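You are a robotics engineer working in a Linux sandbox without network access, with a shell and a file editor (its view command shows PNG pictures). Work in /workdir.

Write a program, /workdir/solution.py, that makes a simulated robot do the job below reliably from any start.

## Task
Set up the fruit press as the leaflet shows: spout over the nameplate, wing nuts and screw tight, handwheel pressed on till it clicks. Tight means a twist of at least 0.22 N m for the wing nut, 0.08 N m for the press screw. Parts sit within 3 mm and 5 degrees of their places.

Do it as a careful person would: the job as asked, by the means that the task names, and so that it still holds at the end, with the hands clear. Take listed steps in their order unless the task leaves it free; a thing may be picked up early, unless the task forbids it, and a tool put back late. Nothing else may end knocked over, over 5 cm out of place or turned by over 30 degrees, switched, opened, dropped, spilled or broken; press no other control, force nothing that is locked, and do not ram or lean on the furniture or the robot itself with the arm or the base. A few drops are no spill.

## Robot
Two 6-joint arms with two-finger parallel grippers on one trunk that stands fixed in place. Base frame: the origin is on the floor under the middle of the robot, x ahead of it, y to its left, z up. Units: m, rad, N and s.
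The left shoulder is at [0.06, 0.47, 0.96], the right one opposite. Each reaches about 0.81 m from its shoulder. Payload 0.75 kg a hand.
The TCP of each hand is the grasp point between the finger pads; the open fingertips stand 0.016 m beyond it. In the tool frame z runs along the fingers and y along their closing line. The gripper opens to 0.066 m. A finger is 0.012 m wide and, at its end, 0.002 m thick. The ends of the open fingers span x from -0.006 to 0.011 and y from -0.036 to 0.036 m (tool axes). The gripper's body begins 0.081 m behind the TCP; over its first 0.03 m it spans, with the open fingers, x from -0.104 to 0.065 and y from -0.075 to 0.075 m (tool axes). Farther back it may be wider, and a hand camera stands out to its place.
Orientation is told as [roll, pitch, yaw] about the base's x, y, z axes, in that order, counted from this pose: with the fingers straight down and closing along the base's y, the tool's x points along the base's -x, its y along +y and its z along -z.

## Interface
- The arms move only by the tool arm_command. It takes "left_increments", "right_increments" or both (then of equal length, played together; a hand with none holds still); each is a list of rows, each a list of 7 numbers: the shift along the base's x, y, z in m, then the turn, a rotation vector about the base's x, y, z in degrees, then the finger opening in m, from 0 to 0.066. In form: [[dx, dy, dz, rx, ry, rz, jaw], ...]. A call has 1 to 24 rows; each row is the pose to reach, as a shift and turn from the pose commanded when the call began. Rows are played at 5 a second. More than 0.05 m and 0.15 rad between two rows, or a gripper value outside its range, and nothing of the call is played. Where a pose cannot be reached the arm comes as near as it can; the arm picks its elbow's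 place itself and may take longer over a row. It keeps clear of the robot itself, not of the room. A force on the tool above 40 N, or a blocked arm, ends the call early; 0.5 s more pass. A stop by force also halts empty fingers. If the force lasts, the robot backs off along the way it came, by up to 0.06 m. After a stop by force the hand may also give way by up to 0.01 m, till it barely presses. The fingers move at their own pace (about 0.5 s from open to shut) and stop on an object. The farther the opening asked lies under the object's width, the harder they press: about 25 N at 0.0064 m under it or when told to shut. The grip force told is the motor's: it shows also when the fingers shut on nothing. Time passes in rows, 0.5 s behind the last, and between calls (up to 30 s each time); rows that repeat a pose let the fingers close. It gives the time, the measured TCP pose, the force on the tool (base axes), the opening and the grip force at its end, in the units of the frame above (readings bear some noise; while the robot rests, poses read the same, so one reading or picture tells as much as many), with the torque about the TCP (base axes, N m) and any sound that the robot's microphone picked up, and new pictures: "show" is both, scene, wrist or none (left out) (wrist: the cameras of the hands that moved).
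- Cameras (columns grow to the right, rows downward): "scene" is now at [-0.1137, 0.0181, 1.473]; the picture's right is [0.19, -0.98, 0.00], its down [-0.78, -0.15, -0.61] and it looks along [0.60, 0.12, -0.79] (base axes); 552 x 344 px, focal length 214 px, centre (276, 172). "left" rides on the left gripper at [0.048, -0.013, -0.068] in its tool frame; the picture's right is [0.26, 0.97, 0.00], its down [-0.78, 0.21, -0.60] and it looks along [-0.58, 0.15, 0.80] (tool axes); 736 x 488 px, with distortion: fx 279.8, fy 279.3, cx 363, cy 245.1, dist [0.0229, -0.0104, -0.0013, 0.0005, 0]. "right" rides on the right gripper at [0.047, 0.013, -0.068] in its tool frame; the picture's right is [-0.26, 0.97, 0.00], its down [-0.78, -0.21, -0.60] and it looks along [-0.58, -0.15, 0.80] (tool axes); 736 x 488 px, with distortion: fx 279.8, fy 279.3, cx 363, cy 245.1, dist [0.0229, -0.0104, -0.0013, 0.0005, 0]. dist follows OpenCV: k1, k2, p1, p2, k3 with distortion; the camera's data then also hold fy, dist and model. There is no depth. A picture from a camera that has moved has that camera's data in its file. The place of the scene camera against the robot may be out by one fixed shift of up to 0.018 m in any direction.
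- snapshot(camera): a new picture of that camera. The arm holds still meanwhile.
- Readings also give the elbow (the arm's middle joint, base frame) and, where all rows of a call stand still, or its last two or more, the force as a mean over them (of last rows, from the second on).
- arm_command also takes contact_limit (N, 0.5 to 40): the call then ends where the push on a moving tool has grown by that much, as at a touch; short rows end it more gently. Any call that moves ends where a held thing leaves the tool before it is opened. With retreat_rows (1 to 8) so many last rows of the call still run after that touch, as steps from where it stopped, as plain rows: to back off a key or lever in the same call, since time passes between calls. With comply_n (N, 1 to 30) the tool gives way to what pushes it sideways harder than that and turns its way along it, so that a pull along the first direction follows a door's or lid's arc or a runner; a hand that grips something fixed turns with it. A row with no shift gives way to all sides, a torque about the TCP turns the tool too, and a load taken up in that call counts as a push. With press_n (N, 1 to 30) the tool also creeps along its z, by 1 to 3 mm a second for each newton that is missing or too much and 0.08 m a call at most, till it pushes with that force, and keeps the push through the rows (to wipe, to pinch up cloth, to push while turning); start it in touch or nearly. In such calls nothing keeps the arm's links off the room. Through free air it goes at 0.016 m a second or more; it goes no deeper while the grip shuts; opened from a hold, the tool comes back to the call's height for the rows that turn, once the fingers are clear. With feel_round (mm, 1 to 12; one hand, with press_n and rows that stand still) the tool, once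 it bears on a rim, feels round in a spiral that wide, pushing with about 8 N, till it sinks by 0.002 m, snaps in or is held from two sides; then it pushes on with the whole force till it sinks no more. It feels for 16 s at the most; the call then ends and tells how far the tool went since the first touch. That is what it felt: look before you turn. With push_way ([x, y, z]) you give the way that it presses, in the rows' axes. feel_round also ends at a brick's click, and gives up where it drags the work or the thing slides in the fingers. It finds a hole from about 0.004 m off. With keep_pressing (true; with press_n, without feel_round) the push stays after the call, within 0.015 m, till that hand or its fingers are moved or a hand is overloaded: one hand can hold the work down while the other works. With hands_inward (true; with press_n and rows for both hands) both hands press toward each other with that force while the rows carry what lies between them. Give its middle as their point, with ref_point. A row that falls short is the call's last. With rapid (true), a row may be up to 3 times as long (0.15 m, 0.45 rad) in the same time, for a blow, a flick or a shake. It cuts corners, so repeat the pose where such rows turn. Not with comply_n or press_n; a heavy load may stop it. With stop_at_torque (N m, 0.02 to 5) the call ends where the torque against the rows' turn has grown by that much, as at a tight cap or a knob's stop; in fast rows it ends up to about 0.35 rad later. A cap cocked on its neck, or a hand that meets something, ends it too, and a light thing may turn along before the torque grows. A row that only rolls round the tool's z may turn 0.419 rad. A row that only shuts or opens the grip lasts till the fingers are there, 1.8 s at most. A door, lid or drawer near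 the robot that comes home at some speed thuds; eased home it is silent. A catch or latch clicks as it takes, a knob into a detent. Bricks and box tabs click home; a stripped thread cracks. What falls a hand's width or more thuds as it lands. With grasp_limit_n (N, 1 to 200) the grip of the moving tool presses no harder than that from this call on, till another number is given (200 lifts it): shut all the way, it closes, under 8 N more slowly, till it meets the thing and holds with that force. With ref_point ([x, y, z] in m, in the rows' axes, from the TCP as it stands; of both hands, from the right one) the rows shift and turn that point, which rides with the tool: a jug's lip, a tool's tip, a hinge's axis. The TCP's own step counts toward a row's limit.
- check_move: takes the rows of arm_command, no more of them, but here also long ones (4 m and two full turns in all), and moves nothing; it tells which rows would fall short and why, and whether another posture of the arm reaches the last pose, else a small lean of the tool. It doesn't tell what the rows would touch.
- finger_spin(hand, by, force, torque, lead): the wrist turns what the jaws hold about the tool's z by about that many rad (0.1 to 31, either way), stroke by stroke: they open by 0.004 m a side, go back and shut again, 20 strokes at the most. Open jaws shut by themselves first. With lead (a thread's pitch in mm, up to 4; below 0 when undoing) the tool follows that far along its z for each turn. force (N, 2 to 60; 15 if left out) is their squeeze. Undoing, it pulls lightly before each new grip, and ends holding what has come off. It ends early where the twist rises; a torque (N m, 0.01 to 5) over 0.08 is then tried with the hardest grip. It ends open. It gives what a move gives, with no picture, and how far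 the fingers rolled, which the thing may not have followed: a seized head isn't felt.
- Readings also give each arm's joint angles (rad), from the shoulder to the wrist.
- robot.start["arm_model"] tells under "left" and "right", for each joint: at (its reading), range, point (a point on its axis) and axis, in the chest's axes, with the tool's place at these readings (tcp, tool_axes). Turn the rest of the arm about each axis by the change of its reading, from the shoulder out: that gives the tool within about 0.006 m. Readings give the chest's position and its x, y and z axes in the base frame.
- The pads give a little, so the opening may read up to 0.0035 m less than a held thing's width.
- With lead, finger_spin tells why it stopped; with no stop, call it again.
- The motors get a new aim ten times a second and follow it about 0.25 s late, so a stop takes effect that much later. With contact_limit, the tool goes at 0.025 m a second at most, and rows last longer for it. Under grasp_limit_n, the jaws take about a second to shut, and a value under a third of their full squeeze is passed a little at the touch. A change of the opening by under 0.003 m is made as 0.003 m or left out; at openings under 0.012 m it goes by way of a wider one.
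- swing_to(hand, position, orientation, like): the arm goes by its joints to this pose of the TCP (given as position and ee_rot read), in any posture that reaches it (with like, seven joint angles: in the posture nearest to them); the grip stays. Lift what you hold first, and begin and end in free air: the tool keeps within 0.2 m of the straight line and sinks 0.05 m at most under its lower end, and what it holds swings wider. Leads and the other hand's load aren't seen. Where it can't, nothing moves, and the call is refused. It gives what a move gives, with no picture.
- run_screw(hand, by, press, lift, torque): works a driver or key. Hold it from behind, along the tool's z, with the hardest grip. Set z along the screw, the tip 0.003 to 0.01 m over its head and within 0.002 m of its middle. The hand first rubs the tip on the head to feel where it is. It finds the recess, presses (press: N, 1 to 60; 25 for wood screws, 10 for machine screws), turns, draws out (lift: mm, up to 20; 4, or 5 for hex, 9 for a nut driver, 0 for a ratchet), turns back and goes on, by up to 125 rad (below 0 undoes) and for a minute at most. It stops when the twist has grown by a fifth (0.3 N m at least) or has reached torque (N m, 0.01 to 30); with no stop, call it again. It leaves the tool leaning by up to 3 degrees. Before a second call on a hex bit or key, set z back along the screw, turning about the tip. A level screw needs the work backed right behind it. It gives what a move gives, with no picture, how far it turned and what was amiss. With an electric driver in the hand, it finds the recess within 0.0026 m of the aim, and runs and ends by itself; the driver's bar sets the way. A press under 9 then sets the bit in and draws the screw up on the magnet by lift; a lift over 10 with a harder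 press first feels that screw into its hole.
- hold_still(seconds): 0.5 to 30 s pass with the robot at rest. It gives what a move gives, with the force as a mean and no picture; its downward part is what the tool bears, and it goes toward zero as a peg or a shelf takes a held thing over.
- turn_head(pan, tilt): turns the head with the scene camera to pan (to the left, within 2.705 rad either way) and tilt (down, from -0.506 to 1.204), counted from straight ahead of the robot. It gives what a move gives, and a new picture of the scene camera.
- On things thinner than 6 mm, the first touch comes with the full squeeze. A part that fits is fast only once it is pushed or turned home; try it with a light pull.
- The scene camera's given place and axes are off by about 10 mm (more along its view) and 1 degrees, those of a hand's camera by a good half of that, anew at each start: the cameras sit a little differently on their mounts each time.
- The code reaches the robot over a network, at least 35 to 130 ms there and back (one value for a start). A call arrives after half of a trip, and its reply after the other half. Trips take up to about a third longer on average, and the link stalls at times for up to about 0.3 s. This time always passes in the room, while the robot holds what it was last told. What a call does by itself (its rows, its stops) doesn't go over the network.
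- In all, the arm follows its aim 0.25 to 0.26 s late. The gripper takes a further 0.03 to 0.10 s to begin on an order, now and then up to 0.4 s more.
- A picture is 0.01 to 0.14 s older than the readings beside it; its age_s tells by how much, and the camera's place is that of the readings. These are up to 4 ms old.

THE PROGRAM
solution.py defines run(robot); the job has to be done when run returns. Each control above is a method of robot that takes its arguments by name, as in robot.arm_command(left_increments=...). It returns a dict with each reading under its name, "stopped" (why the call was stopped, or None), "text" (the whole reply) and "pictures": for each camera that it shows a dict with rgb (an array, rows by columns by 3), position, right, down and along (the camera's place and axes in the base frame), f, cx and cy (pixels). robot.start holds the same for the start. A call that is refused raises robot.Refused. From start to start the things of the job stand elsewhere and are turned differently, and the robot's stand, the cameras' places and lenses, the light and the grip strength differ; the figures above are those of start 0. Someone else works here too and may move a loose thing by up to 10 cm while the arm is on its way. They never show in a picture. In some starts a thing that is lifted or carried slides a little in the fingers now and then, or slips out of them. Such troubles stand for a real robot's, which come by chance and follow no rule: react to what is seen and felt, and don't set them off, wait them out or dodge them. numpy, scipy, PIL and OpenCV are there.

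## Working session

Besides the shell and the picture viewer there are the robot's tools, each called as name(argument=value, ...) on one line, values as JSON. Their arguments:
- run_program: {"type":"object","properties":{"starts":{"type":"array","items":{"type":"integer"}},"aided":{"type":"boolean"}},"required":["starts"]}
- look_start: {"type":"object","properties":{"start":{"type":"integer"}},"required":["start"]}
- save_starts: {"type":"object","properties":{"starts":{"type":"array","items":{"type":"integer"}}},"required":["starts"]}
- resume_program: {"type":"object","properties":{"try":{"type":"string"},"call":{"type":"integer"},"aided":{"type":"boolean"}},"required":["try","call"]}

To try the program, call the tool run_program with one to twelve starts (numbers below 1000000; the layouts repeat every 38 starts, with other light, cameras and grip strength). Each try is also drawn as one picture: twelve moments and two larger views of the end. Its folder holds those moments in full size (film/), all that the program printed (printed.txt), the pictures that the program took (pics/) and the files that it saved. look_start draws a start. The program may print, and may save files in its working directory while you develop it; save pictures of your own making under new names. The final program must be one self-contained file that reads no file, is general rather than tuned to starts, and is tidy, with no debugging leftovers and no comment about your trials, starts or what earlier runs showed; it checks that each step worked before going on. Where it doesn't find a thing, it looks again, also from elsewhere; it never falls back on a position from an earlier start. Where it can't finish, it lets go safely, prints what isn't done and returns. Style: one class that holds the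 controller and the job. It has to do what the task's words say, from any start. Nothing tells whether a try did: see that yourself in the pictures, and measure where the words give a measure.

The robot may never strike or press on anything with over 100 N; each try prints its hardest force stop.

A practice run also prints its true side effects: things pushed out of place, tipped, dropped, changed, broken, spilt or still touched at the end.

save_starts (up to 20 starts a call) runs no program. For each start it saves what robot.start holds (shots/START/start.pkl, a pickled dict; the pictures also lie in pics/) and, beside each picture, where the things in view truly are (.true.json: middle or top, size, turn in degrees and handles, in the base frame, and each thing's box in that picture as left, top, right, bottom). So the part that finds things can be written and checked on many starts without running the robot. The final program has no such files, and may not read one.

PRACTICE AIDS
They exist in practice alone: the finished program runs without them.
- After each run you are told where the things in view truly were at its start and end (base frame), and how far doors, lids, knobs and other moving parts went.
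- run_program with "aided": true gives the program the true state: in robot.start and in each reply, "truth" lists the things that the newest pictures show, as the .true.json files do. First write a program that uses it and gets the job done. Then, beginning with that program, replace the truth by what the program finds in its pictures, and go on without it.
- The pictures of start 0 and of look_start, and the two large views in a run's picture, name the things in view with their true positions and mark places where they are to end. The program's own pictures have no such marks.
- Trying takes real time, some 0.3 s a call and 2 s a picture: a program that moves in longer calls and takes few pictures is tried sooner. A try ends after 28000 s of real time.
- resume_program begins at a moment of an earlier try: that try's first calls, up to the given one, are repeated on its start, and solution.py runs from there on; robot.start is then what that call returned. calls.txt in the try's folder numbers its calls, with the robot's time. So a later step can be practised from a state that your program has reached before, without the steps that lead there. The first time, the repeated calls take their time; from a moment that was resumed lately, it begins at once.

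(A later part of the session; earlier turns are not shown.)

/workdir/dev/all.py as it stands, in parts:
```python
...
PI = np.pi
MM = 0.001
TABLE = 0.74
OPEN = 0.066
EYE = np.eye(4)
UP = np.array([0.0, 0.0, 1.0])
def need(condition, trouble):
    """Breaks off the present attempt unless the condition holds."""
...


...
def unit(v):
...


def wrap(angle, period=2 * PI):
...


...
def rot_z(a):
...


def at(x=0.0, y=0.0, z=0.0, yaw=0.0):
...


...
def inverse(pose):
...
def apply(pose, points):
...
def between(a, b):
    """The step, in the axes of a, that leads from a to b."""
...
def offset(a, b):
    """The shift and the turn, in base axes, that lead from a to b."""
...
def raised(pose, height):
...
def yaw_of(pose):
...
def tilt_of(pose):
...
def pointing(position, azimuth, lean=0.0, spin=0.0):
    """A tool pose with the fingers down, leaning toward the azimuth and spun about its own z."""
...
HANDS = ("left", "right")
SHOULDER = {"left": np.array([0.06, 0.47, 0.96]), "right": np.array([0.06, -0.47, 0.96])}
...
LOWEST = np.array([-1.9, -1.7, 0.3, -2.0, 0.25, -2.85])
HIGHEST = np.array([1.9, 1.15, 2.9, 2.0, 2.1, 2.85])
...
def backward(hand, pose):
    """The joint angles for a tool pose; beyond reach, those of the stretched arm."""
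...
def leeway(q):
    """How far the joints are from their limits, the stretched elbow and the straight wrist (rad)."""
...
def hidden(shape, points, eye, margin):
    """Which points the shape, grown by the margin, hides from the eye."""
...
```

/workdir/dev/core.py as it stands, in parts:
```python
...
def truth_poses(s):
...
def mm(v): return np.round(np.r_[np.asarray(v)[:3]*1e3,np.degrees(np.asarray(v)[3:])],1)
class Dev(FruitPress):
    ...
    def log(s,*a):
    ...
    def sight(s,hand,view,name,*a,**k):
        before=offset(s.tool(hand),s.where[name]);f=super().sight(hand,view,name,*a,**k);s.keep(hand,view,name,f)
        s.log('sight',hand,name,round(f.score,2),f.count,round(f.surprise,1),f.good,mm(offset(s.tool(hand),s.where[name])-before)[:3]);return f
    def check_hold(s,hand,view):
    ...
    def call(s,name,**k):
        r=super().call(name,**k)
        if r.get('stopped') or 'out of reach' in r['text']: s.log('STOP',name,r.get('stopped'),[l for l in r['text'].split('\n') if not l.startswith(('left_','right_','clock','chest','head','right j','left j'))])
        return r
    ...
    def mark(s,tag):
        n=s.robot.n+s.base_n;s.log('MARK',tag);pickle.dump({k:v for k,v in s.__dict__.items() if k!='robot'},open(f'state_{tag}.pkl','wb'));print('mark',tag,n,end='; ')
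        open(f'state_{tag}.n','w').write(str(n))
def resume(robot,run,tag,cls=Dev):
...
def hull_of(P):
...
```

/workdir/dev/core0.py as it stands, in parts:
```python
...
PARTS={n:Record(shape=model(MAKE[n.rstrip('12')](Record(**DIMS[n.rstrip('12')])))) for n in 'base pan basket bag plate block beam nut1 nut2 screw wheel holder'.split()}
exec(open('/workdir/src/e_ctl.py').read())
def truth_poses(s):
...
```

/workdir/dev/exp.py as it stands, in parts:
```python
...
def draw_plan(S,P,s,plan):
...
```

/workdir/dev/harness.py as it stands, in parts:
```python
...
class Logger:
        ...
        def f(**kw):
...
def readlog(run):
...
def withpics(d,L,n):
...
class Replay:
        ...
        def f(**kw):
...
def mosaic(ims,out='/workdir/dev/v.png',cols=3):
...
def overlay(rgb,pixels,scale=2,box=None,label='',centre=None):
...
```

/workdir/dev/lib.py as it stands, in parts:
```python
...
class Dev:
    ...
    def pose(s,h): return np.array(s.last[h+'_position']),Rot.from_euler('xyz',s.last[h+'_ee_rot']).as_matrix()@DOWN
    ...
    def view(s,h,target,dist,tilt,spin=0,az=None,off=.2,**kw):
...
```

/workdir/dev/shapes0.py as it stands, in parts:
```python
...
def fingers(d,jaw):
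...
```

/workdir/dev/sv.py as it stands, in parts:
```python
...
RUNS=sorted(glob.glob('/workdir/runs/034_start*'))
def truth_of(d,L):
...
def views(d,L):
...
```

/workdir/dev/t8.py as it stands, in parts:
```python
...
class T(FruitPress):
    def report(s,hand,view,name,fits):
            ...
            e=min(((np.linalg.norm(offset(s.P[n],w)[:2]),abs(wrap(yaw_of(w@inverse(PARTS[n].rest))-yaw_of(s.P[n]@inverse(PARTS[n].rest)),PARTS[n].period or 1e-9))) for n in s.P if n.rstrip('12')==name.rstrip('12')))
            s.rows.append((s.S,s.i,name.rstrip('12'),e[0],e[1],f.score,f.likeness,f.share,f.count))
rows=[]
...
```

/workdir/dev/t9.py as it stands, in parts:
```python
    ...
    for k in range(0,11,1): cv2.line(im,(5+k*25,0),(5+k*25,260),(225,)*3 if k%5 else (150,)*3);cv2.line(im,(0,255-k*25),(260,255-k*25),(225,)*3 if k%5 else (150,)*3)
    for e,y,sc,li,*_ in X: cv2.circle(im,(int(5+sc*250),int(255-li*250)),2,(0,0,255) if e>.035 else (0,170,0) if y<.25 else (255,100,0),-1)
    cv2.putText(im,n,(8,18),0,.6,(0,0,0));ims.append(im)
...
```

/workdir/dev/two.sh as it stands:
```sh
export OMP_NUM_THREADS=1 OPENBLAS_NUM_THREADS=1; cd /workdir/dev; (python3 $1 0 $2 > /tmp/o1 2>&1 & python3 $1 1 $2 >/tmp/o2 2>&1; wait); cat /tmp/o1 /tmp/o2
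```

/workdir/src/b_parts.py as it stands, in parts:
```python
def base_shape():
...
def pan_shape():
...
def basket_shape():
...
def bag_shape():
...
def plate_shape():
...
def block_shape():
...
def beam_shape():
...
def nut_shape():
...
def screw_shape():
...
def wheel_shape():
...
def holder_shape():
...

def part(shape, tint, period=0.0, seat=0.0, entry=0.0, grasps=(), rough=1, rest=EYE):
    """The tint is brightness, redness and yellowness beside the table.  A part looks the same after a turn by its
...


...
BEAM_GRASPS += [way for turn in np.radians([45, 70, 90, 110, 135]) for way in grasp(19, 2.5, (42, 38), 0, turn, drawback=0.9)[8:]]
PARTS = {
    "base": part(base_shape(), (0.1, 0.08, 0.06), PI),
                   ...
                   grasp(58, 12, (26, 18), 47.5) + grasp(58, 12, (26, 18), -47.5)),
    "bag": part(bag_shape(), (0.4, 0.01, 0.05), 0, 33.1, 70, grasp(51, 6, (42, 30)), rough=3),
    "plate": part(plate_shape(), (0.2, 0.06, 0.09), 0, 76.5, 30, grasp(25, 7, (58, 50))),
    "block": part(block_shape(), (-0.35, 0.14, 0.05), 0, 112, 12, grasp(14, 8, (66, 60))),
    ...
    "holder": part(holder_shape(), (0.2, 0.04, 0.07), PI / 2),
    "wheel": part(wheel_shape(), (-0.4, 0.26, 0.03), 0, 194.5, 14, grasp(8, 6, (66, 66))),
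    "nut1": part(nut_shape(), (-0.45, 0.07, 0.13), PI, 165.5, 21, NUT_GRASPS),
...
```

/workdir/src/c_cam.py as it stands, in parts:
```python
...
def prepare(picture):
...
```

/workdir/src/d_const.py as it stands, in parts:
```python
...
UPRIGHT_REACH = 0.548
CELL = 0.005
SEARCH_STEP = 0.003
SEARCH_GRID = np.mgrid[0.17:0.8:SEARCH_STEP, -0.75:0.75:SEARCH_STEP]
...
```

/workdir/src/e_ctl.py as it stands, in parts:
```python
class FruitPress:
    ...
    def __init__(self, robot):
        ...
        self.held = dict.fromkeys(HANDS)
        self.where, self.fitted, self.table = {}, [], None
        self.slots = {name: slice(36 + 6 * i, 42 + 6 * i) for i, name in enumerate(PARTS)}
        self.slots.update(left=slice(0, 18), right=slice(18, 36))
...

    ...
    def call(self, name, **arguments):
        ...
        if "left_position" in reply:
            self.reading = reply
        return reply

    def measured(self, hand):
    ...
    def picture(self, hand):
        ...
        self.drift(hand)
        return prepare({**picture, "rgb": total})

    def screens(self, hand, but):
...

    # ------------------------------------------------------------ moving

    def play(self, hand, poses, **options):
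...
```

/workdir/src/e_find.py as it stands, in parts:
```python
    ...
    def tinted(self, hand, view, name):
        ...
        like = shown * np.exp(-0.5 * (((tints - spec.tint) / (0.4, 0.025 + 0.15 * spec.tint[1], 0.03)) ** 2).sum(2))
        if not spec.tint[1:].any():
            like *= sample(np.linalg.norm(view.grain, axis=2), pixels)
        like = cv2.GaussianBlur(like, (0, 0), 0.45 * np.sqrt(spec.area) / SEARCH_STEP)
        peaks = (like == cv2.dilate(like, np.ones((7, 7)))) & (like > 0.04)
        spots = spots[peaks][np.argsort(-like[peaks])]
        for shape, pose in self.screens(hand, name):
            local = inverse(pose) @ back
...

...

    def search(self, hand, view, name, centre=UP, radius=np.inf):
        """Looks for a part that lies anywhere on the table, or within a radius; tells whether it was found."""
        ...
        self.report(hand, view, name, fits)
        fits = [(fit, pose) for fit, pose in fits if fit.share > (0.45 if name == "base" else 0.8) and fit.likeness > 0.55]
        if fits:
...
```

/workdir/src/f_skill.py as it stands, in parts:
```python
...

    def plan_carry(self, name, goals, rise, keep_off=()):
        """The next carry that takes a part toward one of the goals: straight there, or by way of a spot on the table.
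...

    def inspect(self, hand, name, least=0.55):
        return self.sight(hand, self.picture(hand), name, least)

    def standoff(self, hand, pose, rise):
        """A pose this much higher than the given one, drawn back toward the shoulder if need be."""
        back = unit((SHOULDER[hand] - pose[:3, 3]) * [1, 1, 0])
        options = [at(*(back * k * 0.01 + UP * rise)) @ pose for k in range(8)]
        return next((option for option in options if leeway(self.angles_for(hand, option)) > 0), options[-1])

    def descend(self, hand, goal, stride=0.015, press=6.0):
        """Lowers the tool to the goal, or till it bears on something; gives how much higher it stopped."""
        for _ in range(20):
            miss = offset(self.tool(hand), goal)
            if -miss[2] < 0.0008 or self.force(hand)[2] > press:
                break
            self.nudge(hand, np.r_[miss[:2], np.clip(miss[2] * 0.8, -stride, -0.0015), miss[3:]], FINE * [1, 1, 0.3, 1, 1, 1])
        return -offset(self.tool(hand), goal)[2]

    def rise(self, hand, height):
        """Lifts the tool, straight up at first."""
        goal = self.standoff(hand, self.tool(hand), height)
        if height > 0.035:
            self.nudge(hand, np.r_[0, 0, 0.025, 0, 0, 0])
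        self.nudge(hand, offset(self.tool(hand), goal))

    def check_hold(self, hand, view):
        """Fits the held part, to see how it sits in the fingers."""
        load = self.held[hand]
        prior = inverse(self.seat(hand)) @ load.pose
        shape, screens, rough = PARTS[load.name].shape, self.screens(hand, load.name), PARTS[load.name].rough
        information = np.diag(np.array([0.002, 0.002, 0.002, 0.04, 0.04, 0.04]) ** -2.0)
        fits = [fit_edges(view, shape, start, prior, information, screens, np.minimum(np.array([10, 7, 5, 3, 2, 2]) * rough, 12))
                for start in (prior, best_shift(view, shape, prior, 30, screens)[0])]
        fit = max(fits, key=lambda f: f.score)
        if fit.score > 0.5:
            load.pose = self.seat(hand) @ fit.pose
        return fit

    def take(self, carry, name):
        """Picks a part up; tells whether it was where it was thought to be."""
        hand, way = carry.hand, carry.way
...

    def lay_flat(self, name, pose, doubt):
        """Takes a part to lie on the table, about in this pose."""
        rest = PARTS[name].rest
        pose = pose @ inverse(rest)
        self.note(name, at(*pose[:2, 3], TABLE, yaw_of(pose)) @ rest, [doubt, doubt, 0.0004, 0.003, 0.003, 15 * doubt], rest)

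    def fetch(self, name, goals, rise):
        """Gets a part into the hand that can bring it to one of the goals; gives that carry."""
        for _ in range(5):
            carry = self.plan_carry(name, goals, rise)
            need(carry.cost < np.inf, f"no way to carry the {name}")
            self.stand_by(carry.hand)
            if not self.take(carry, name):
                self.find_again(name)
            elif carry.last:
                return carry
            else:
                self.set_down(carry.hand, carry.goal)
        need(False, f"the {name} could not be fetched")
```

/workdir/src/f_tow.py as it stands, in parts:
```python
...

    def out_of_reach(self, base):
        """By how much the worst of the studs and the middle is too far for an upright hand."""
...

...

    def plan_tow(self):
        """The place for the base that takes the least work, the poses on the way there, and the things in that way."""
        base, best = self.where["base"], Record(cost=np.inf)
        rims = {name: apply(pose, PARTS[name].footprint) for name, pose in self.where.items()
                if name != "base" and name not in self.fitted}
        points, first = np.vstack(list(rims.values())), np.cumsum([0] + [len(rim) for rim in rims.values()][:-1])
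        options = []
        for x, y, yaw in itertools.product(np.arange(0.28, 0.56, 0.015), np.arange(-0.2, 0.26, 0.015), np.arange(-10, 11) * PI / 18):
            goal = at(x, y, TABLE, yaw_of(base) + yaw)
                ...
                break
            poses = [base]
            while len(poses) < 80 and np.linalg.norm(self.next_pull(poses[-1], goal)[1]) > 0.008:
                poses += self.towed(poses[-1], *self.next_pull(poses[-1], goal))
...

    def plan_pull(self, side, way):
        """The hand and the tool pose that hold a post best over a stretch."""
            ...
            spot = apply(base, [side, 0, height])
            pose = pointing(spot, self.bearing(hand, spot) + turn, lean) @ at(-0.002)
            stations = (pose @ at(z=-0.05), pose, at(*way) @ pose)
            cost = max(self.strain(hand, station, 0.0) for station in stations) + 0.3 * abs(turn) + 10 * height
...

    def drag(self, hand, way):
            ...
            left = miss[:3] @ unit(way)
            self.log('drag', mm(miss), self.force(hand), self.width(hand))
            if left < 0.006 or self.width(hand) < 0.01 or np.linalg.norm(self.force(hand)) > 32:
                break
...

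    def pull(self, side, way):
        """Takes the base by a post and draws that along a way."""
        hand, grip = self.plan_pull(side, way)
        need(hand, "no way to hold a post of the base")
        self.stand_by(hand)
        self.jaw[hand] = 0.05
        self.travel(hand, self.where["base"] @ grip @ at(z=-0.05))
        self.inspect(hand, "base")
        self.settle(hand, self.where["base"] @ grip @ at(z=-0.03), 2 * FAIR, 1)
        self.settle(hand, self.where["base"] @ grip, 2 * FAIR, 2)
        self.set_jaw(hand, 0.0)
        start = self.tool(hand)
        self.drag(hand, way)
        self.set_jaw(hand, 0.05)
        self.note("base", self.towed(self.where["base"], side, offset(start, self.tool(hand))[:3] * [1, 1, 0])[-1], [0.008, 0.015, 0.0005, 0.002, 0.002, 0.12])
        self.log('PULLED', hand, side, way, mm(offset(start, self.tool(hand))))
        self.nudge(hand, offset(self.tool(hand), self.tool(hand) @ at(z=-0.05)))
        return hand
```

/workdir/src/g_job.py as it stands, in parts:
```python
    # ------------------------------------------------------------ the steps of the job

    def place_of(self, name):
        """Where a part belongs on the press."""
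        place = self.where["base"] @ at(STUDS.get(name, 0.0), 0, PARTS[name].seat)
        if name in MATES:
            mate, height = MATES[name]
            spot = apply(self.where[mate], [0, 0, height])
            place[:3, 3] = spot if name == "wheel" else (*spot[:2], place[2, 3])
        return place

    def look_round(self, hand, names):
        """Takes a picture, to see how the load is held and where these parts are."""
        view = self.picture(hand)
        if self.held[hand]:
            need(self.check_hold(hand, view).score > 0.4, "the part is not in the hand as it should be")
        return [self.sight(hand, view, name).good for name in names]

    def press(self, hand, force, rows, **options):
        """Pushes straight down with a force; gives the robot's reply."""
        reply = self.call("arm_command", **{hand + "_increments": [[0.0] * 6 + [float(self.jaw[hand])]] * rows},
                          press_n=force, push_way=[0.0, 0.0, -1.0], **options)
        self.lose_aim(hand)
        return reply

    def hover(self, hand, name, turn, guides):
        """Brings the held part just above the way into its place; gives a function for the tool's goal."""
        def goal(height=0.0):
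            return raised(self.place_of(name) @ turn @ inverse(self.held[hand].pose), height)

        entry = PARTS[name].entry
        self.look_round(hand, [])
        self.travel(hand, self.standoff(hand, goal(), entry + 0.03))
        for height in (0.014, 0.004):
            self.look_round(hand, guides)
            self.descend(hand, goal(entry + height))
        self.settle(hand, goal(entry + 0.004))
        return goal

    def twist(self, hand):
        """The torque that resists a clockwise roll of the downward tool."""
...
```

View /workdir/dev/v.png

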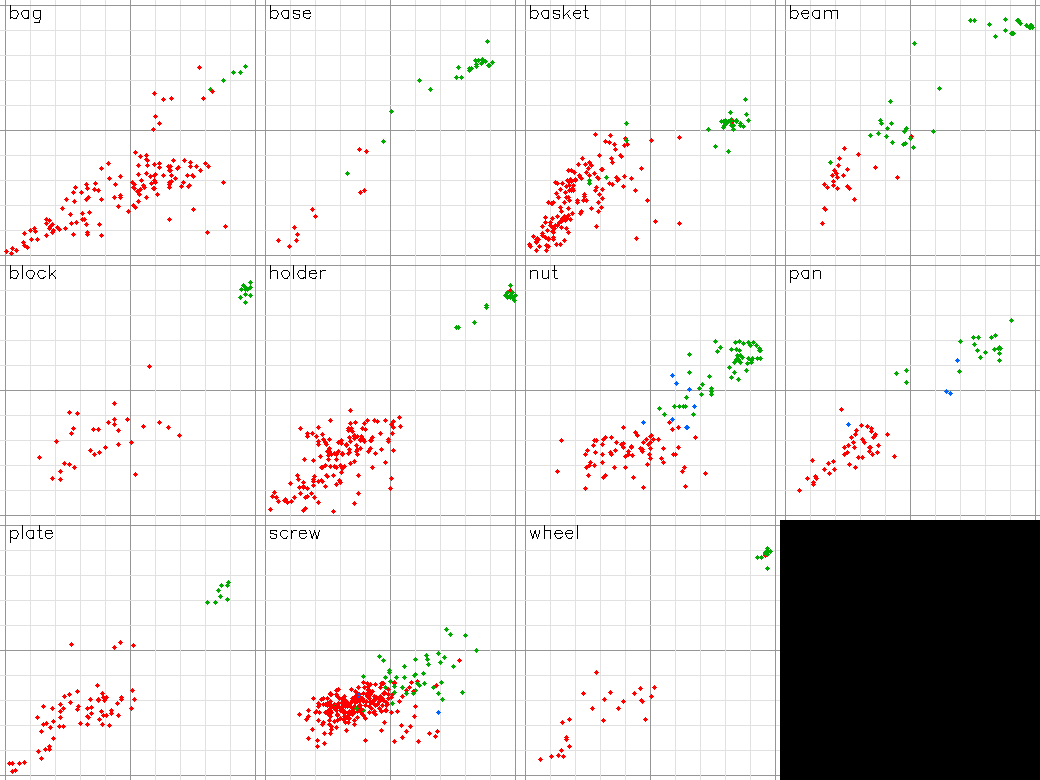

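```bash
cd /workdir; python3 - <<'E'
p='src/e_find.py';t=open(p).read()
t=t.replace('''        if not spec.tint[1:].any():
            like *= sample(np.linalg.norm(view.grain, axis=2), pixels)
''','''        if name == "screw":
            busy = cv2.GaussianBlur(np.linalg.norm(view.grain, axis=2), (0, 0), 5)
            like *= 2 * sample(busy - np.linalg.norm(cv2.GaussianBlur(view.grain, (0, 0), 5), axis=2), pixels)
''')
t=t.replace("        spots = spots[peaks][np.argsort(-like[peaks])]\n","        spots = spots[peaks][np.argsort(-like[peaks])];self.like=like\n")
open(p,'w').write(t)
p='src/b_parts.py';t=open(p).read()
a='''    "bag": part(bag_shape(), (0.4, 0.01, 0.05), 0, 33.1, 70, grasp(51, 6, (42, 30)), rough=3),\n'''
t=t.replace(a,'').replace('''    "wheel": part(''',a+'''    "wheel": part(''')
open(p,'w').write(t)
p='src/e_find.py';t=open(p).read()
t=t.replace("and fit.likeness > 0.55]","and fit.likeness + fit.score > SURE[name.rstrip('12')]]")
open(p,'w').write(t)
open('src/d_const.py','a').write("SURE=dict(base=1.48,basket=1.25,beam=1.65,block=1.6,holder=1.6,nut=1.38,pan=1.38,plate=1.4,wheel=1.6,bag=1.5,screw=1.5)\n\n\n")
p='dev/t8.py';t=open(p).read()
t=t.replace("f.share,f.count))","f.share,f.count,cv2.dilate(s.like,np.ones((7,7)))[tuple(np.clip(((p[:2,3]-(.17,-.75))/.003).astype(int),0,np.array(s.like.shape)-1))]))")
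open(p,'w').write(t)
p='dev/t9.py';t=open(p).read()
t=t.replace("for e,y,sc,li,*_ in X: cv2.circle(im,(int(5+sc*250),int(255-li*250))","for e,y,sc,li,*_,g in X: cv2.circle(im,(int(5+(sc+li)*125),int(255-g*250))")
open(p,'w').write(t)
E
sh dev/two.sh t8.py | grep -v @; python3 dev/t9.py
```

```text
    base [-4.1 -0.6  0.1] basket MISSING nut2 MISSING screw MISSING
    base [-7.2 -3.5  0.2] screw MISSING
    base [0.6 3.5 0.5] screw MISSING
    base [-3.9 -3.8  0.1] screw MISSING
    base [-3.4 -2.   0.4] screw MISSING
    base [-3.1 -0.4  0.3] screw MISSING
    base [ 3.2 -4.5  0.4] screw MISSING
    base [15.5  7.2  0. ] plate [6.2 4.8 0.3] bag [23.8  4.8  0. ] screw MISSING
    base [2.6 0.4 0.2] screw MISSING
    base [0.1 1.2 0.1] screw MISSING
    base [-0.4 -1.4  0.4] screw MISSING
    base [2.2 2.7 0.2] screw MISSING
```

View /workdir/dev/v.png

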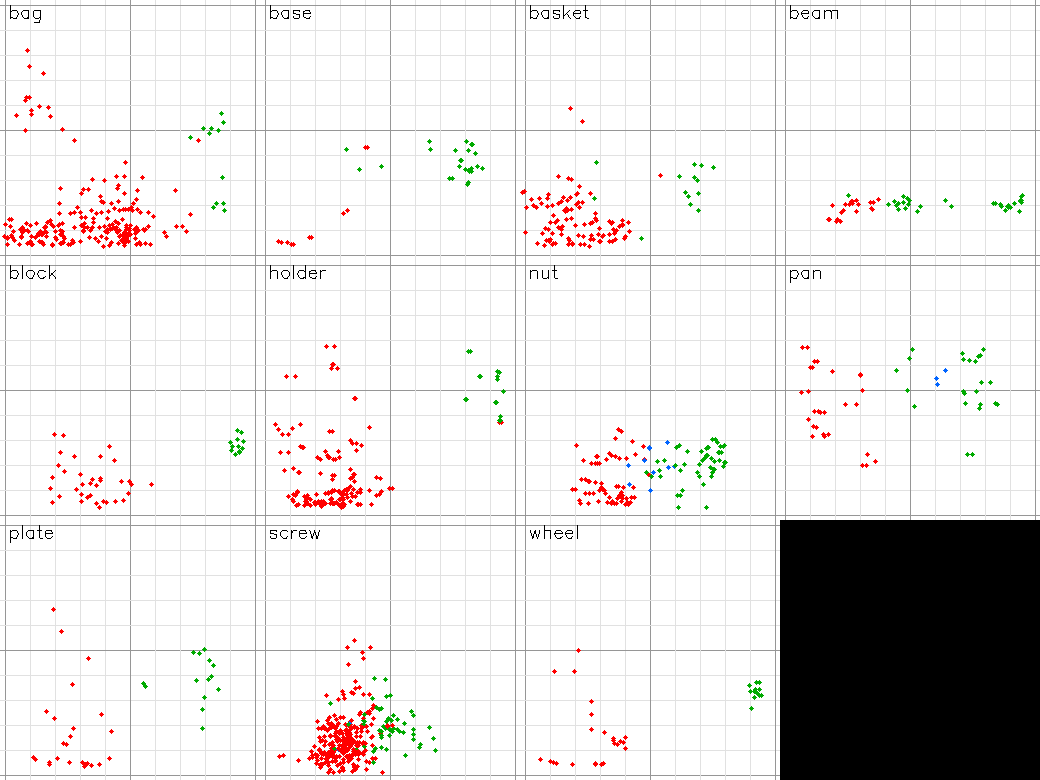

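```bash
cd /workdir; cat > dev/t10.py <<'E'
from sv import *
ims=[]
for r in RUNS[1:9]:
    d,L=readlog(r.split('/')[-1]);st=withpics(d,L,0);s=FruitPress(Record(start=st));P=truth_of(d,L);best=None
    for n,p in P.items(): s.note(n,p,[.001,.001,.0002,.001,.001,.01])
    for h,rd,p,i in views(d,L):
        s.reading=rd;s.drift(h);v=prepare(p);s.find_fingers(h,v)
        for n in P: s.sight(h,v,n,.65)
        f=s.match(h,v,'screw')
        if f.share>.9 and (best is None or f.pose[2,3]<best[0].pose[2,3]): best=f,v
    f,v=best;px=visible_edges(v,PARTS['screw'].shape,f.pose)[2];c=px.mean(0)
    ims.append(np.vstack([overlay(v.rgb,px[:0],3.5,(240,240),f'{f.score:.2f} {f.likeness:.2f}',c),overlay(v.rgb,px,3.5,(240,240),'',c)]))
mosaic(ims,cols=4)
E
cd dev; python3 t10.py
```

```text
(no output)
```

View /workdir/dev/v.png

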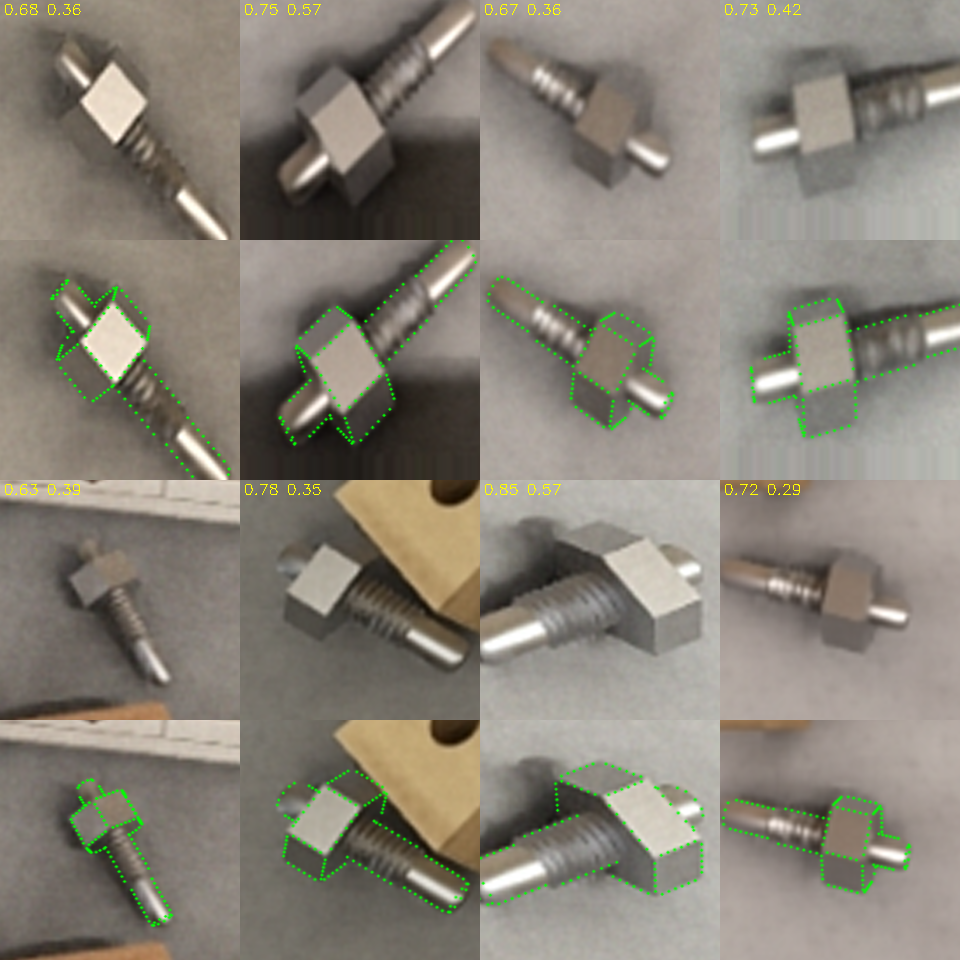

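```bash
cd /workdir; cat > dev/t11.py <<'E'
from sv import *
ims=[]
for r in RUNS[int(sys.argv[1])::2]:
    d,L=readlog(r.split('/')[-1]);st=withpics(d,L,0);s=FruitPress(Record(start=st));P=truth_of(d,L);out=[]
    for n,p in P.items(): s.note(n,p,[.001,.001,.0002,.001,.001,.01])
    for h,rd,p,i in views(d,L):
        s.reading=rd;s.drift(h);v=prepare(p);s.find_fingers(h,v)
        f=s.sight(h,v,'base',.7)
        if not f.good: continue
        eye=inverse(f.pose)[:3,3];side=np.sign(eye[1]);X,Z=np.meshgrid(np.arange(-.11,.1101,.001),np.arange(.027,0.001,-.001));G=np.dstack([X,0*X+side*.0794,Z]);px=project(v,apply(f.pose,G))
        tall=np.linalg.norm(px[0,110]-px[-1,110]);pts=G[13];ok=in_sight(v,apply(f.pose,pts))
        for sh,po in s.screens(h,'base'): ok&=~hidden(sh,apply(inverse(po)@f.pose,pts),inverse(po)[:3,3],.002)
        if abs(eye[1])<.09 or ok[75:145].mean()<.7: continue
        im=sample(v.rgb,px);g=im[7:20].mean((0,2));c=np.abs(X[0])<.035;o=np.abs(X[0])>.055
        if (ok&o).sum()<20: continue
        out.append(f'{"P" if side<0 else "-"}{tall:.0f}px:{g[c&ok].mean()/np.median(g[o&ok]):.2f}');im[-2:,~ok]=(0,0,255);ims.append(cv2.resize(im[:,:,::-1],None,fx=1.3,fy=1.3))
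    print(r[-2:],*out)
if sys.argv[1]=='0': mosaic(ims,cols=4)
E
sh dev/two.sh t11.py
```

```text
38 P10px:0.78 P10px:0.80 P10px:0.80 P13px:0.59
46 -10px:1.01 -8px:0.99 -9px:0.99
53 P13px:0.76 P9px:0.78 P9px:0.75 P10px:0.74 P14px:0.72
57 P9px:0.75 P9px:0.67 P10px:0.82 P20px:0.74 P10px:0.68 P11px:0.67
63 P11px:0.75 P5px:0.73 P8px:0.76 P15px:0.72 P19px:0.74
66 P12px:0.82 -10px:0.97 -12px:1.01
43 P9px:0.77 P10px:0.79 P10px:0.79 P18px:0.75 P9px:0.76 P9px:0.70 P9px:0.78 P19px:0.74
49 -9px:1.00 -9px:0.94 -9px:1.00 -17px:1.00 P13px:0.82 P15px:0.76
55 P6px:0.73 P8px:0.76 P13px:0.79 P16px:0.82 P16px:0.78
61 P11px:0.83 P10px:0.67 P10px:0.74 P10px:0.75 P15px:0.74
64 P7px:0.69 P9px:0.77 P13px:0.74 P16px:0.73 P15px:0.74
75 -9px:1.02 -9px:1.02 -10px:0.97 -18px:1.09
```

View /workdir/dev/v.png

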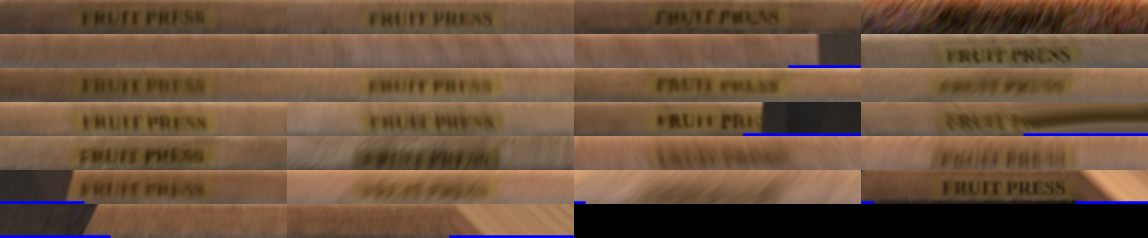

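```bash
cd /workdir; grep -h descend runs/033_start*/dev.txt runs/018*/dev.txt | awk '{$1="";print}' | cut -c1-80 | head -60; grep -h -E "before release|SEATED" runs/018*/dev.txt
```

```text
 descend 3 [ 0.9 0.4 0.3 -0. -0.3 0. ] [-0.8 1.8 2.1]
 descend 3 [ 0.3 0.4 0.5 0.2 -0.1 0.2] [ 0.5 0.3 -2. ]
 descend 4 [-0.3 0.3 12. 0. 0.1 0.2] [-4.7 -0.2 9.3]
 descend 3 [-0. -0.5 0. 0.1 -0.1 -0.1] [-2.9 -5.1 -0.1]
 descend 4 [ 0.5 1.3 0.2 0.2 -0.2 0. ] [-2.6 -1.8 0.3]
 descend 5 [ 2.3 0.3 12.5 0. -0.2 -0. ] [-5.5 -1.3 7.8]
 descend 2 [-1.2 -1.5 0.8 -0.4 0.3 -0.1] [-2.6 -4.1 1.5]
 descend 3 [ 0.6 1.2 0.8 -0. -0.1 -0.1] [ 1.2 -0.3 -1.4]
 descend 5 [-0.1 0.1 9.9 0. -0. 0. ] [-4.5 -2.3 13.2]
 descend 4 [-0.1 0.3 0.8 0.2 0. 0. ] [-0.4 1.8 2.7]
 descend 5 [-0. -0.7 -0.6 0. -0.1 0.1] [-2.6 -0.3 -2.7]
 descend 5 [ 1.4 -0.4 11.9 0. -0.3 0.1] [-5.6 -0.4 12.5]
 descend 4 [-0.4 0. 0.6 0.2 0.2 0.2] [ 1.1 -0.2 1. ]
 descend 6 [ 0.1 -0.7 0.6 0.2 0.3 -0. ] [ 0.9 -0.3 -0.6]
 descend 6 [ 0.3 0. 0.2 -0.4 -0.2 0.1] [ 1.6 -2.3 -1.1]
 descend 4 [ 0.1 0.2 0.6 -0.1 -0.1 0.2] [-1.6 3.6 2.5]
 descend 5 [-0.2 0.3 0.5 0.1 -0.2 -0.2] [ 0.4 -0.3 2.2]
 descend 3 [ 0.1 -0.2 -0.3 0. -0.3 0.2] [ 0.1 0.4 -0.2]
 descend 2 [-0.3 -0.8 0.2 -0. 0.2 0.1] [-0.6 -1.3 -0.2]
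 descend 3 [-0.2 -0.3 2.6 0.2 -0.3 0. ] [-1.3 -0.1 8.6]
 descend 3 [-0.6 -0.9 0.1 0. 0.1 -0. ] [ 0.3 -0.5 1.9]
 descend 1 [ 0.3 -0. -1.5 -0.5 0.4 0.1] [ 6.2 7.9 -1. ]
 descend 1 [-0.2 -0.2 -0.1 -0.4 0.5 0.1] [ 5.5 7.5 -1.7]
 descend 13 [ 2.6 -0. 3.3 0.3 -0.2 -0.1] [2. 2.2 7.5]
 descend 5 [-0.2 0.1 0.5 -0.4 0.5 0. ] [ 0.2 -0.4 0.8]
 descend 2 [-0.4 0.7 -0.5 -0.1 -0.1 -0.3] [ 1.7 -1.3 1.1]
 descend 2 [-0.5 0.9 -0.3 -0.2 -0. -0.1] [ 1.3 -1.4 0.1]
 descend 10 [ 0.6 -1. 1.4 -0.6 -0.3 -0. ] [ 2.6 -4.3 8. ]
 descend 4 [ 0.5 0.7 0.5 0.3 -0.2 0.1] [1.4 0.8 1.4]
 descend 2 [-1.2 -0.3 -0.1 -0.1 -0.3 0.2] [ 0.6 -0.8 1.8]
 descend 1 [-0.7 1. -2.5 0.2 0.3 0.1] [-2.4 2.1 0. ]
 descend 5 [ 0.6 0.3 0.9 -0.3 -0.1 -0.2] [ 1.3 -0.9 6.3]
 descend 3 [-0.2 -0. 0.4 0.2 0. 0.1] [0.1 0.2 1.6]
 descend 2 [-1.8 -0.5 0.5 0.1 0.4 0.1] [-2. 0.6 0.3]
 descend 5 [-0.7 0.2 -0.7 0.1 0.2 -0.2] [ 1.6 -2.7 -1.4]
 descend 2 [-0.5 0.7 -1.5 0.1 -0.1 0.2] [-0.3 -0.1 -1. ]
 descend 2 [ 0.4 0.1 3.8 -0.1 -0.1 -0. ] [-1.2 2.8 8.2]
 descend 4 [ 0.2 0.1 0.3 0.2 -0.4 0. ] [1. 0.3 1.2]
 descend 2 [-0.7 0.1 0.6 -0.2 -0. 0.1] [-0.4 -0.2 0. ]
 descend 2 [-0.6 -1.3 -1.2 -0.2 0.3 0.1] [-0.6 -1.4 -0.2]
 descend 3 [ 0.3 0.9 1.7 -0.1 0. -0.2] [-0.5 -1.1 6.4]
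 descend 4 [-1.1 -0.4 -0.8 -0.1 -0. 0.1] [-1. -0.7 7.5]
 descend 6 [-1.1 -1.1 -5.5 -0.3 0.4 0.1] [ 6.7 7.5 -2.2]
 descend 2 [-1.1 -1.6 -3.2 -0.2 0.2 0.1] [-3.3 -3.6 -2.4]
 descend 11 [ 0.3 1. 4.4 0.2 -0.2 0.2] [-1.2 -0.2 7.4]
 descend 5 [-0. -0.5 0.5 -0.3 0. 0.4] [-1.4 0. 2.1]
 descend 4 [ 0.3 0.3 0.8 -0.1 0.1 0.1] [0.4 0.7 2.4]
 descend 1 [-1.3 0.4 0.1 0.3 0.4 -0.1] [-1.6 1.8 0.2]
 descend 3 [-0.6 0.8 -3.2 0.3 0.2 -0.1] [ 2.1 -1.8 1.4]
 descend 8 [ 0.9 -0.6 1.2 -0.2 -0.3 0. ] [ 0.7 -2.1 8.7]
 descend 5 [ 0.4 0.6 -0.6 0.2 -0.4 0. ] [0.8 0.7 1.4]
 descend 2 [-1.8 0.6 -2.6 -0.1 0.3 -0.1] [ 1.2 -2.8 1.2]
 descend 2 [-1.1 0.2 0.3 -0.3 0.1 -0.1] [0.1 0.8 0.3]
 descend 7 [ 0.5 -0.2 1.1 -0.4 -0.3 -0. ] [ 0.4 -2. 6.9]
 descend 4 [ 0.1 -0.1 0.4 0.2 0. 0.3] [0.2 0.5 0.6]
 descend 1 [ 0.9 0.3 -1.9 -0.8 0.6 -0.4] [ 7.8 7.3 -1.6]
 descend 1 [ 0.5 0.6 -0.1 -0.6 0.6 0.1] [ 6.1 7.1 -2.3]
 descend 3 [-1. -1.7 -0.2 0.1 -0.3 0. ] [ 2.1 -1.2 1.2]
 descend 3 [ 0.3 1.2 -1.1 0.1 0.1 0. ] [ 1.2 -3. -1.3]
 descend 3 [ 0.5 0.8 0.4 -0.2 0.1 -0.2] [ 1.5 -1.5 -0.3]
54 before release [-0.2  0.3 -0.6  0.1 -0.8  0.1]
58 SEATED pan [-1.   0.7 -0.6  0.1 -0.   0.3]
90 before release [ 0.2  1.   0.2  0.6 -0.   0.1]
94 SEATED basket [-0.1  0.3  0.1 -0.1  0.2  0.1]
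127 before release [-0.9  1.7  1.4 -0.2  0.8 -0. ]
131 SEATED bag [-0.1  1.  -0.3 -1.5  0.  -0. ]
167 before release [-1.   1.8 -0.5  0.8  0.5 -0. ]
171 SEATED plate [-0.4  1.3 -0.3  0.2  0.1 -0. ]
199 before release [ 0.3 -0.5 -0.9 -0.1  0.2 -0.2]
203 SEATED block [ 0.  -0.6 -0.4  0.5 -0.2 -0.2]
49 before release [ 0.   0.2  1.8 -0.1 -0.2 -0.2]
53 SEATED pan [ 0.2  0.9 -0.1 -0.  -0.3  0.6]
85 before release [-0.3 -0.4  0.1  0.  -0.1 -0.2]
89 SEATED basket [ 0.1 -0.2  0.2  0.   0.3 -0.2]
129 before release [-1.3 -0.   1.8 -1.3  0.7  0.2]
133 SEATED bag [-0.5 -0.9  0.5 -1.9 -0.3  0.2]
184 before release [-0.4  1.2 -0.5  0.2 -0.1 -0. ]
188 SEATED plate [-0.3  1.  -0.1  0.1  0.  -0. ]
222 before release [-0.1 -0.7 -0.8  0.1 -0.  -0. ]
226 SEATED block [-0.1 -0.3 -0.5  0.7 -0.3 -0. ]
52 before release [ 0.9 -0.3  3.  -0.1 -0.8  0.2]
56 SEATED pan [ 0.2  0.1 -0.4  0.3 -0.4  0.2]
86 before release [-0.4  0.4 -0.6  0.4  0.3  0.2]
90 SEATED basket [ 0.2  1.  -0.2  0.5  0.4  0.2]
130 before release [-1.6  0.4  0.4 -0.8  0.4 -0.2]
134 SEATED bag [-0.8 -0.4 -0.2 -2.  -0.5 -0.2]
170 before release [-0.1  1.6 -0.3  0.7  0.2 -0.1]
174 SEATED plate [ 0.1  1.7 -0.4  0.1  0.1 -0.1]
203 before release [-0.4 -0.1 -0.6  0.1  0.2 -0. ]
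207 SEATED block [-0.1  0.2 -0.4  0.5 -0.5 -0. ]
```

```bash
cd /workdir; python3 - <<'E'
p='src/b_parts.py';t=open(p).read()
a=t.index('def part(');b=t.index('LYING = ')
t=t[:a]+'''def part(shape, tint, sure, period=0.0, seat=0.0, entry=0.0, grasps=(), proud=0.0, rough=1, rest=EYE):
    """The tint is brightness, redness and yellowness beside the table; a fit of the sure quality leaves no doubt.
    A part looks the same after a turn by its period (0: after any).  Its seat is its height on the press, its entry
    the way down to that, and it may stay so proud when let go.  Its rest is how it lies on a table at the origin."""
    flat = apply(rest, shape.corners)[:, :2]
    flat = flat[ConvexHull(flat).vertices]
    rim = np.vstack([np.linspace(a, b, int(np.linalg.norm(b - a) / 0.015) + 1, False)
                     for a, b in zip(flat, np.roll(flat, -1, 0))])
    return Record(shape=shape, tint=np.array(tint), sure=sure, period=period, seat=seat * MM, entry=entry * MM,
                  grasps=grasps, proud=proud * MM, rough=rough, rest=rest, area=ConvexHull(flat).volume,
                  radius=np.linalg.norm(flat, axis=1).max(), height=apply(rest, shape.corners)[:, 2].max(),
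                  footprint=apply(inverse(rest), np.c_[rim, np.zeros(len(rim))]))


'''+t[b:]
i=t.index('PARTS = {')
t=t[:i]+'''BASKET_GRASPS = grasp(58, 12, (26, 18), 47.5) + grasp(58, 12, (26, 18), -47.5)
PARTS = {
    "base": part(base_shape(), (0.1, 0.08, 0.06), 1.48, PI),
    "pan": part(pan_shape(), (0.3, 0, 0), 1.38, 2 * PI, 29.6, 13, PAN_GRASPS),
    "basket": part(basket_shape(), (-0.1, 0.05, 0.07), 1.22, 0, 33.1, 11, BASKET_GRASPS),
    "plate": part(plate_shape(), (0.2, 0.06, 0.09), 1.4, 0, 76.5, 30, grasp(25, 7, (58, 50))),
    "block": part(block_shape(), (-0.35, 0.14, 0.05), 1.6, 0, 112, 12, grasp(14, 8, (66, 60))),
    "beam": part(beam_shape(), (-0.3, 0.26, 0.03), 1.65, PI, 149.7, 37, BEAM_GRASPS),
    "holder": part(holder_shape(), (0.2, 0.04, 0.07), 1.6, PI / 2),
    "bag": part(bag_shape(), (0.4, 0.01, 0.05), 1.52, 0, 33.1, 70, grasp(51, 6, (42, 30)), 7, rough=3),
    "wheel": part(wheel_shape(), (-0.4, 0.26, 0.03), 1.6, 0, 194.3, 14, grasp(8, 6, (66, 66)), 2.5),
    "nut1": part(nut_shape(), (-0.45, 0.07, 0.13), 1.38, PI, 165.5, 21, NUT_GRASPS, 6.7),
    "nut2": part(nut_shape(), (-0.45, 0.07, 0.13), 1.38, PI, 165.5, 21, NUT_GRASPS, 6.7),
    "screw": part(screw_shape(), (-0.15, 0, 0), 1.1, 2 * PI, 141.6, 35, SCREW_GRASPS, 9.4, rest=LYING),
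}
'''
open(p,'w').write(t)
open('src/d_const.py','w').write('''# ---------------------------------------------------------------- the job

ORDER = ("pan", "basket", "bag", "plate", "block", "beam", "nut1", "nut2", "screw", "wheel")
# What a part is centred on: the mate, the height on it, and how far that counts against the base's middle.
MATES = {"bag": ("basket", 0.03, 0.5), "plate": ("basket", 0.06, 0.7), "block": ("plate", 0.04, 1.0),
         "screw": ("beam", 0.0236, 1.0), "wheel": ("screw", 0.058, 1.0)}
NUT_THREAD = Record(pitch=0.00125, torque=0.36, flats=PI, turn=0.0, height=0.002, floor=0.0213)
THREADS = {"nut1": NUT_THREAD, "nut2": NUT_THREAD,
           "screw": Record(pitch=0.0015, torque=0.22, flats=PI / 3, turn=PI / 6, height=0.041, floor=0.0266)}
STUDS = (-0.1, 0.1)
PARKED = {hand: pointing((0.3, SHOULDER[hand][1], 1.08), 0.0, 0.2) for hand in HANDS}
OVERVIEW = ((0.34, 0.11, 0.1), (0.43, 0.13, 0.2), (0.25, 0.13, 0.0), (0.26, 0.4, 0.0), (0.34, 0.42, 0.1), (0.42, 0.4, 0.2))
PLATFORM = (0.19, 0.838)
UPRIGHT_REACH = 0.548
CELL = 0.005
SEARCH_STEP = 0.003
SEARCH_GRID = np.mgrid[0.17:0.8:SEARCH_STEP, -0.75:0.75:SEARCH_STEP]
ARM_DOUBT = np.r_[np.full(6, 0.028), 0.003, 0.003, 0.007, np.full(3, 0.005), np.full(3, 0.001), np.full(3, 0.003)]
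FINE = np.array([0.0007, 0.0007, 0.003, 0.015, 0.015, 0.008])
FAIR = np.array([0.0015, 0.0015, 0.004, 0.025, 0.025, 0.025])
LOOSE = np.array([0.0018, 0.0018, 0.002, 0.035, 0.035, 0.1])


''')
p='src/e_ctl.py';t=open(p).read()
t=t.replace('''        self.where, self.fitted, self.table = {}, [], None
''','''        self.seat_known = dict.fromkeys(HANDS, False)
        self.where, self.lost, self.hints, self.studs = {}, {}, [], {}
        self.fitted, self.table, self.tow_plan, self.clicked = [], None, None, False
''')
t=t.replace('''            self.reading = reply
''','''            self.reading = reply
        self.clicked |= any(sound in str(reply.get("heard")) for sound in ("snap", "click"))
''')
t=t.replace('''        return prepare({**picture, "rgb": total})
''','''        view = prepare({**picture, "rgb": total})
        if not self.seat_known[hand] and self.width(hand) > OPEN - 0.003:
            self.seat_known[hand] = self.find_fingers(hand, view)
        return view
''')
open(p,'w').write(t)

p='src/e_find.py';t=open(p).read()
t=t.replace(";self.like=like","")
a=t.index('    def search(')
t=t[:a]+'''    def lay_flat(self, name, pose, doubt):
        """Takes a part to lie on the table, about in this pose."""
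        rest = PARTS[name].rest
        pose = pose @ inverse(rest)
        doubts = [doubt, doubt, 0.0004, 0.003, 0.003, 15 * doubt]
        self.note(name, at(*pose[:2, 3], TABLE, yaw_of(pose)) @ rest, doubts, rest)

    def search(self, hand, view, name, centre=UP, radius=np.inf):
        """Looks for a part that lies anywhere on the table, or within a radius.  A doubtful find is kept as a hint."""
        spec, best = PARTS[name], Record(quality=0.0)
        spots = [spot for spot in self.tinted(hand, view, name) if np.hypot(*(spot - centre)[:2]) < radius]
        before = dict(self.where), self.spread.copy()
        for pose in self.guesses(hand, view, name, spots[:2 if spec.radius > 0.06 else 6])[:5]:
            self.lay_flat(name, pose, 0.005)
            fit = self.match(hand, view, name)
            fit.start, fit.quality = pose, (fit.score + fit.likeness) * min(1, fit.share / (0.45 if name == "base" else 0.8))
            best = max(best, fit, key=lambda option: option.quality)
        self.where, self.spread = before
        self.log('search', hand, name, round(best.quality, 2), best.start[:2, 3].round(3) if best.quality else '')
        if best.quality >= spec.sure:
            self.lay_flat(name, best.start, 0.005)
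            self.learn(self.expect(hand, name), best)
            self.lost.pop(name, None)
        elif best.quality > 0.6 * spec.sure:
            self.hints.append(Record(name=name, quality=best.quality, spot=best.start[:3, 3]))
        return best.quality >= spec.sure

    def missing(self):
        carried = [load.name for load in self.held.values() if load]
        return [name for name in PARTS if name not in self.where and name not in carried]

    def scan(self, hand):
        """Takes a picture, checks the known parts in it and looks for the others."""
        view = self.picture(hand)
        for name in [name for name in PARTS if name in self.where]:
            self.sight(hand, view, name, 0.68)
        for name in self.missing():
            self.search(hand, view, name)
        return view

    def look_at(self, hand, spot, reach, turn, lean, spin=0.0):
        """Goes where the camera shows a spot from about this side; tells whether it could."""
        for more in (0.0, 0.2, 0.4, 0.6):
            pose = self.viewpoint(hand, spot, reach, self.bearing(hand, spot) + turn, lean + more, spin)
            if leeway(self.angles_for(hand, pose)) > 0 and self.headroom(pose, OPEN) > 0.03:
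                if self.clearance(pose, OPEN, self.obstacles()) > 0.025:
                    self.stand_by(hand)
                    self.jaw[hand] = OPEN
                    self.travel(hand, pose)
                    return True
        return False

    def look_for(self, name, spot, reach):
        """Looks at a spot from several sides, till the part is found."""
        spot = np.array([*spot[:2], TABLE + 0.01])
        for turn, lean in ((0.0, 0.15), (0.8, 0.35), (-0.8, 0.35)):
            if name not in self.where and self.look_at(self.nearest(spot), spot, reach, turn, lean):
                self.scan(self.nearest(spot))

    def overview(self, whole):
        """Passes over the table with both hands; unless the whole is asked for, only while something is missing."""
        for hand, side in zip(HANDS, (1, -1)):
            for x, y, lean in OVERVIEW:
                if whole or self.missing():
                    self.stand_by(hand)
                    self.jaw[hand] = OPEN
                    self.travel(hand, pointing((x, side * y, 1.05), -0.26 * side, lean))
                    self.scan(hand)

    def follow_hints(self):
        """Takes a closer look at the doubtful finds of the parts that are still missing."""
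        for name in self.missing():
            seen = []
            for hint in sorted((hint for hint in self.hints if hint.name == name), key=lambda hint: -hint.quality):
                among = hint.spot[0] < min([0.3] + [pose[0, 3] for pose in self.where.values()]) + 0.44
                if among and len(seen) < 3 and all(np.linalg.norm(hint.spot - spot) > 0.05 for spot in seen):
                    seen.append(hint.spot)
                    self.look_for(name, hint.spot, 0.24 + PARTS[name].radius)
        self.hints = []

    def lose(self, name, spot):
        self.where.pop(name, None)
        self.lost[name] = np.array(spot)

    def find_missing(self):
        """Finds what has been moved or dropped: first near where it was, then anywhere."""
        for name, spot in list(self.lost.items()):
            self.look_for(name, spot, 0.3)
        self.follow_hints()
        self.overview(False)
        self.follow_hints()
        need(not self.missing(), "not found: " + ", ".join(self.missing()))

    def survey(self):
        """Finds all parts, and with them calibrates both arms."""
        for hand in HANDS:
            self.swing(hand, PARKED[hand])
        self.overview(True)
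        self.follow_hints()
        self.find_missing()
        rims = np.vstack([apply(pose, PARTS[name].footprint)[:, :2] for name, pose in self.where.items()])
        low, high = rims.min(0) - 0.03, rims.max(0) + 0.03
        self.table = np.maximum(low, (PLATFORM[0] + 0.01, -1)), np.minimum(high, (low[0] + 0.43, 1))

    def nameplate_vote(self, hand, view, fit):
        """Above zero if the base's side in view bears out that the nameplate is toward the base's -y, else below."""
        side = np.sign(inverse(fit.pose)[1, 3])
        x, z = np.meshgrid(np.arange(-0.11, 0.111, 0.001), np.arange(0.008, 0.021, 0.001))
        face = np.dstack([x, np.full(x.shape, side * 0.0794), z])
        pixels, line_up = project(view, apply(fit.pose, face)), apply(fit.pose, face[6])
        shown = in_sight(view, line_up)
        for shape, pose in self.screens(hand, "base"):
            shown &= ~hidden(shape, apply(inverse(pose), line_up), inverse(pose)[:3, 3], 0.002)
        middle, ends = shown & (np.abs(x[0]) < 0.035), shown & (np.abs(x[0]) > 0.055)
        tall = np.linalg.norm(pixels[0, 110] - pixels[-1, 110])
        if abs(inverse(fit.pose)[1, 3]) < 0.09 or middle.sum() < 50 or ends.sum() < 20 or tall < 2:
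            return 0.0
        tone = sample(view.tones, pixels)[..., 0].mean(0)
        return side * np.clip((tone[middle].mean() / np.median(tone[ends]) - 0.89) / 0.08, -1, 1)

    def face_base(self):
        """Studies the base with both cameras, and turns its frame so that the nameplate is toward its -y."""
        votes = 0.0
        for hand in HANDS:
            spot, good = apply(self.where["base"], [0, 0, 0.06]), 0
            across = wrap(yaw_of(self.where["base"]) + PI / 2 - self.bearing(hand, spot), PI)
            for reach, turn, lean, spin in ((0.3, across, 0.5, 0), (0.25, 0, 0.15, 0), (0.27, -0.9 * np.sign(across), 0.5, 0),
                                            (0.26, 0, 0.3, 1.5), (0.3, across / 2, 0.7, 0), (0.26, 0, 0.3, -1.5)):
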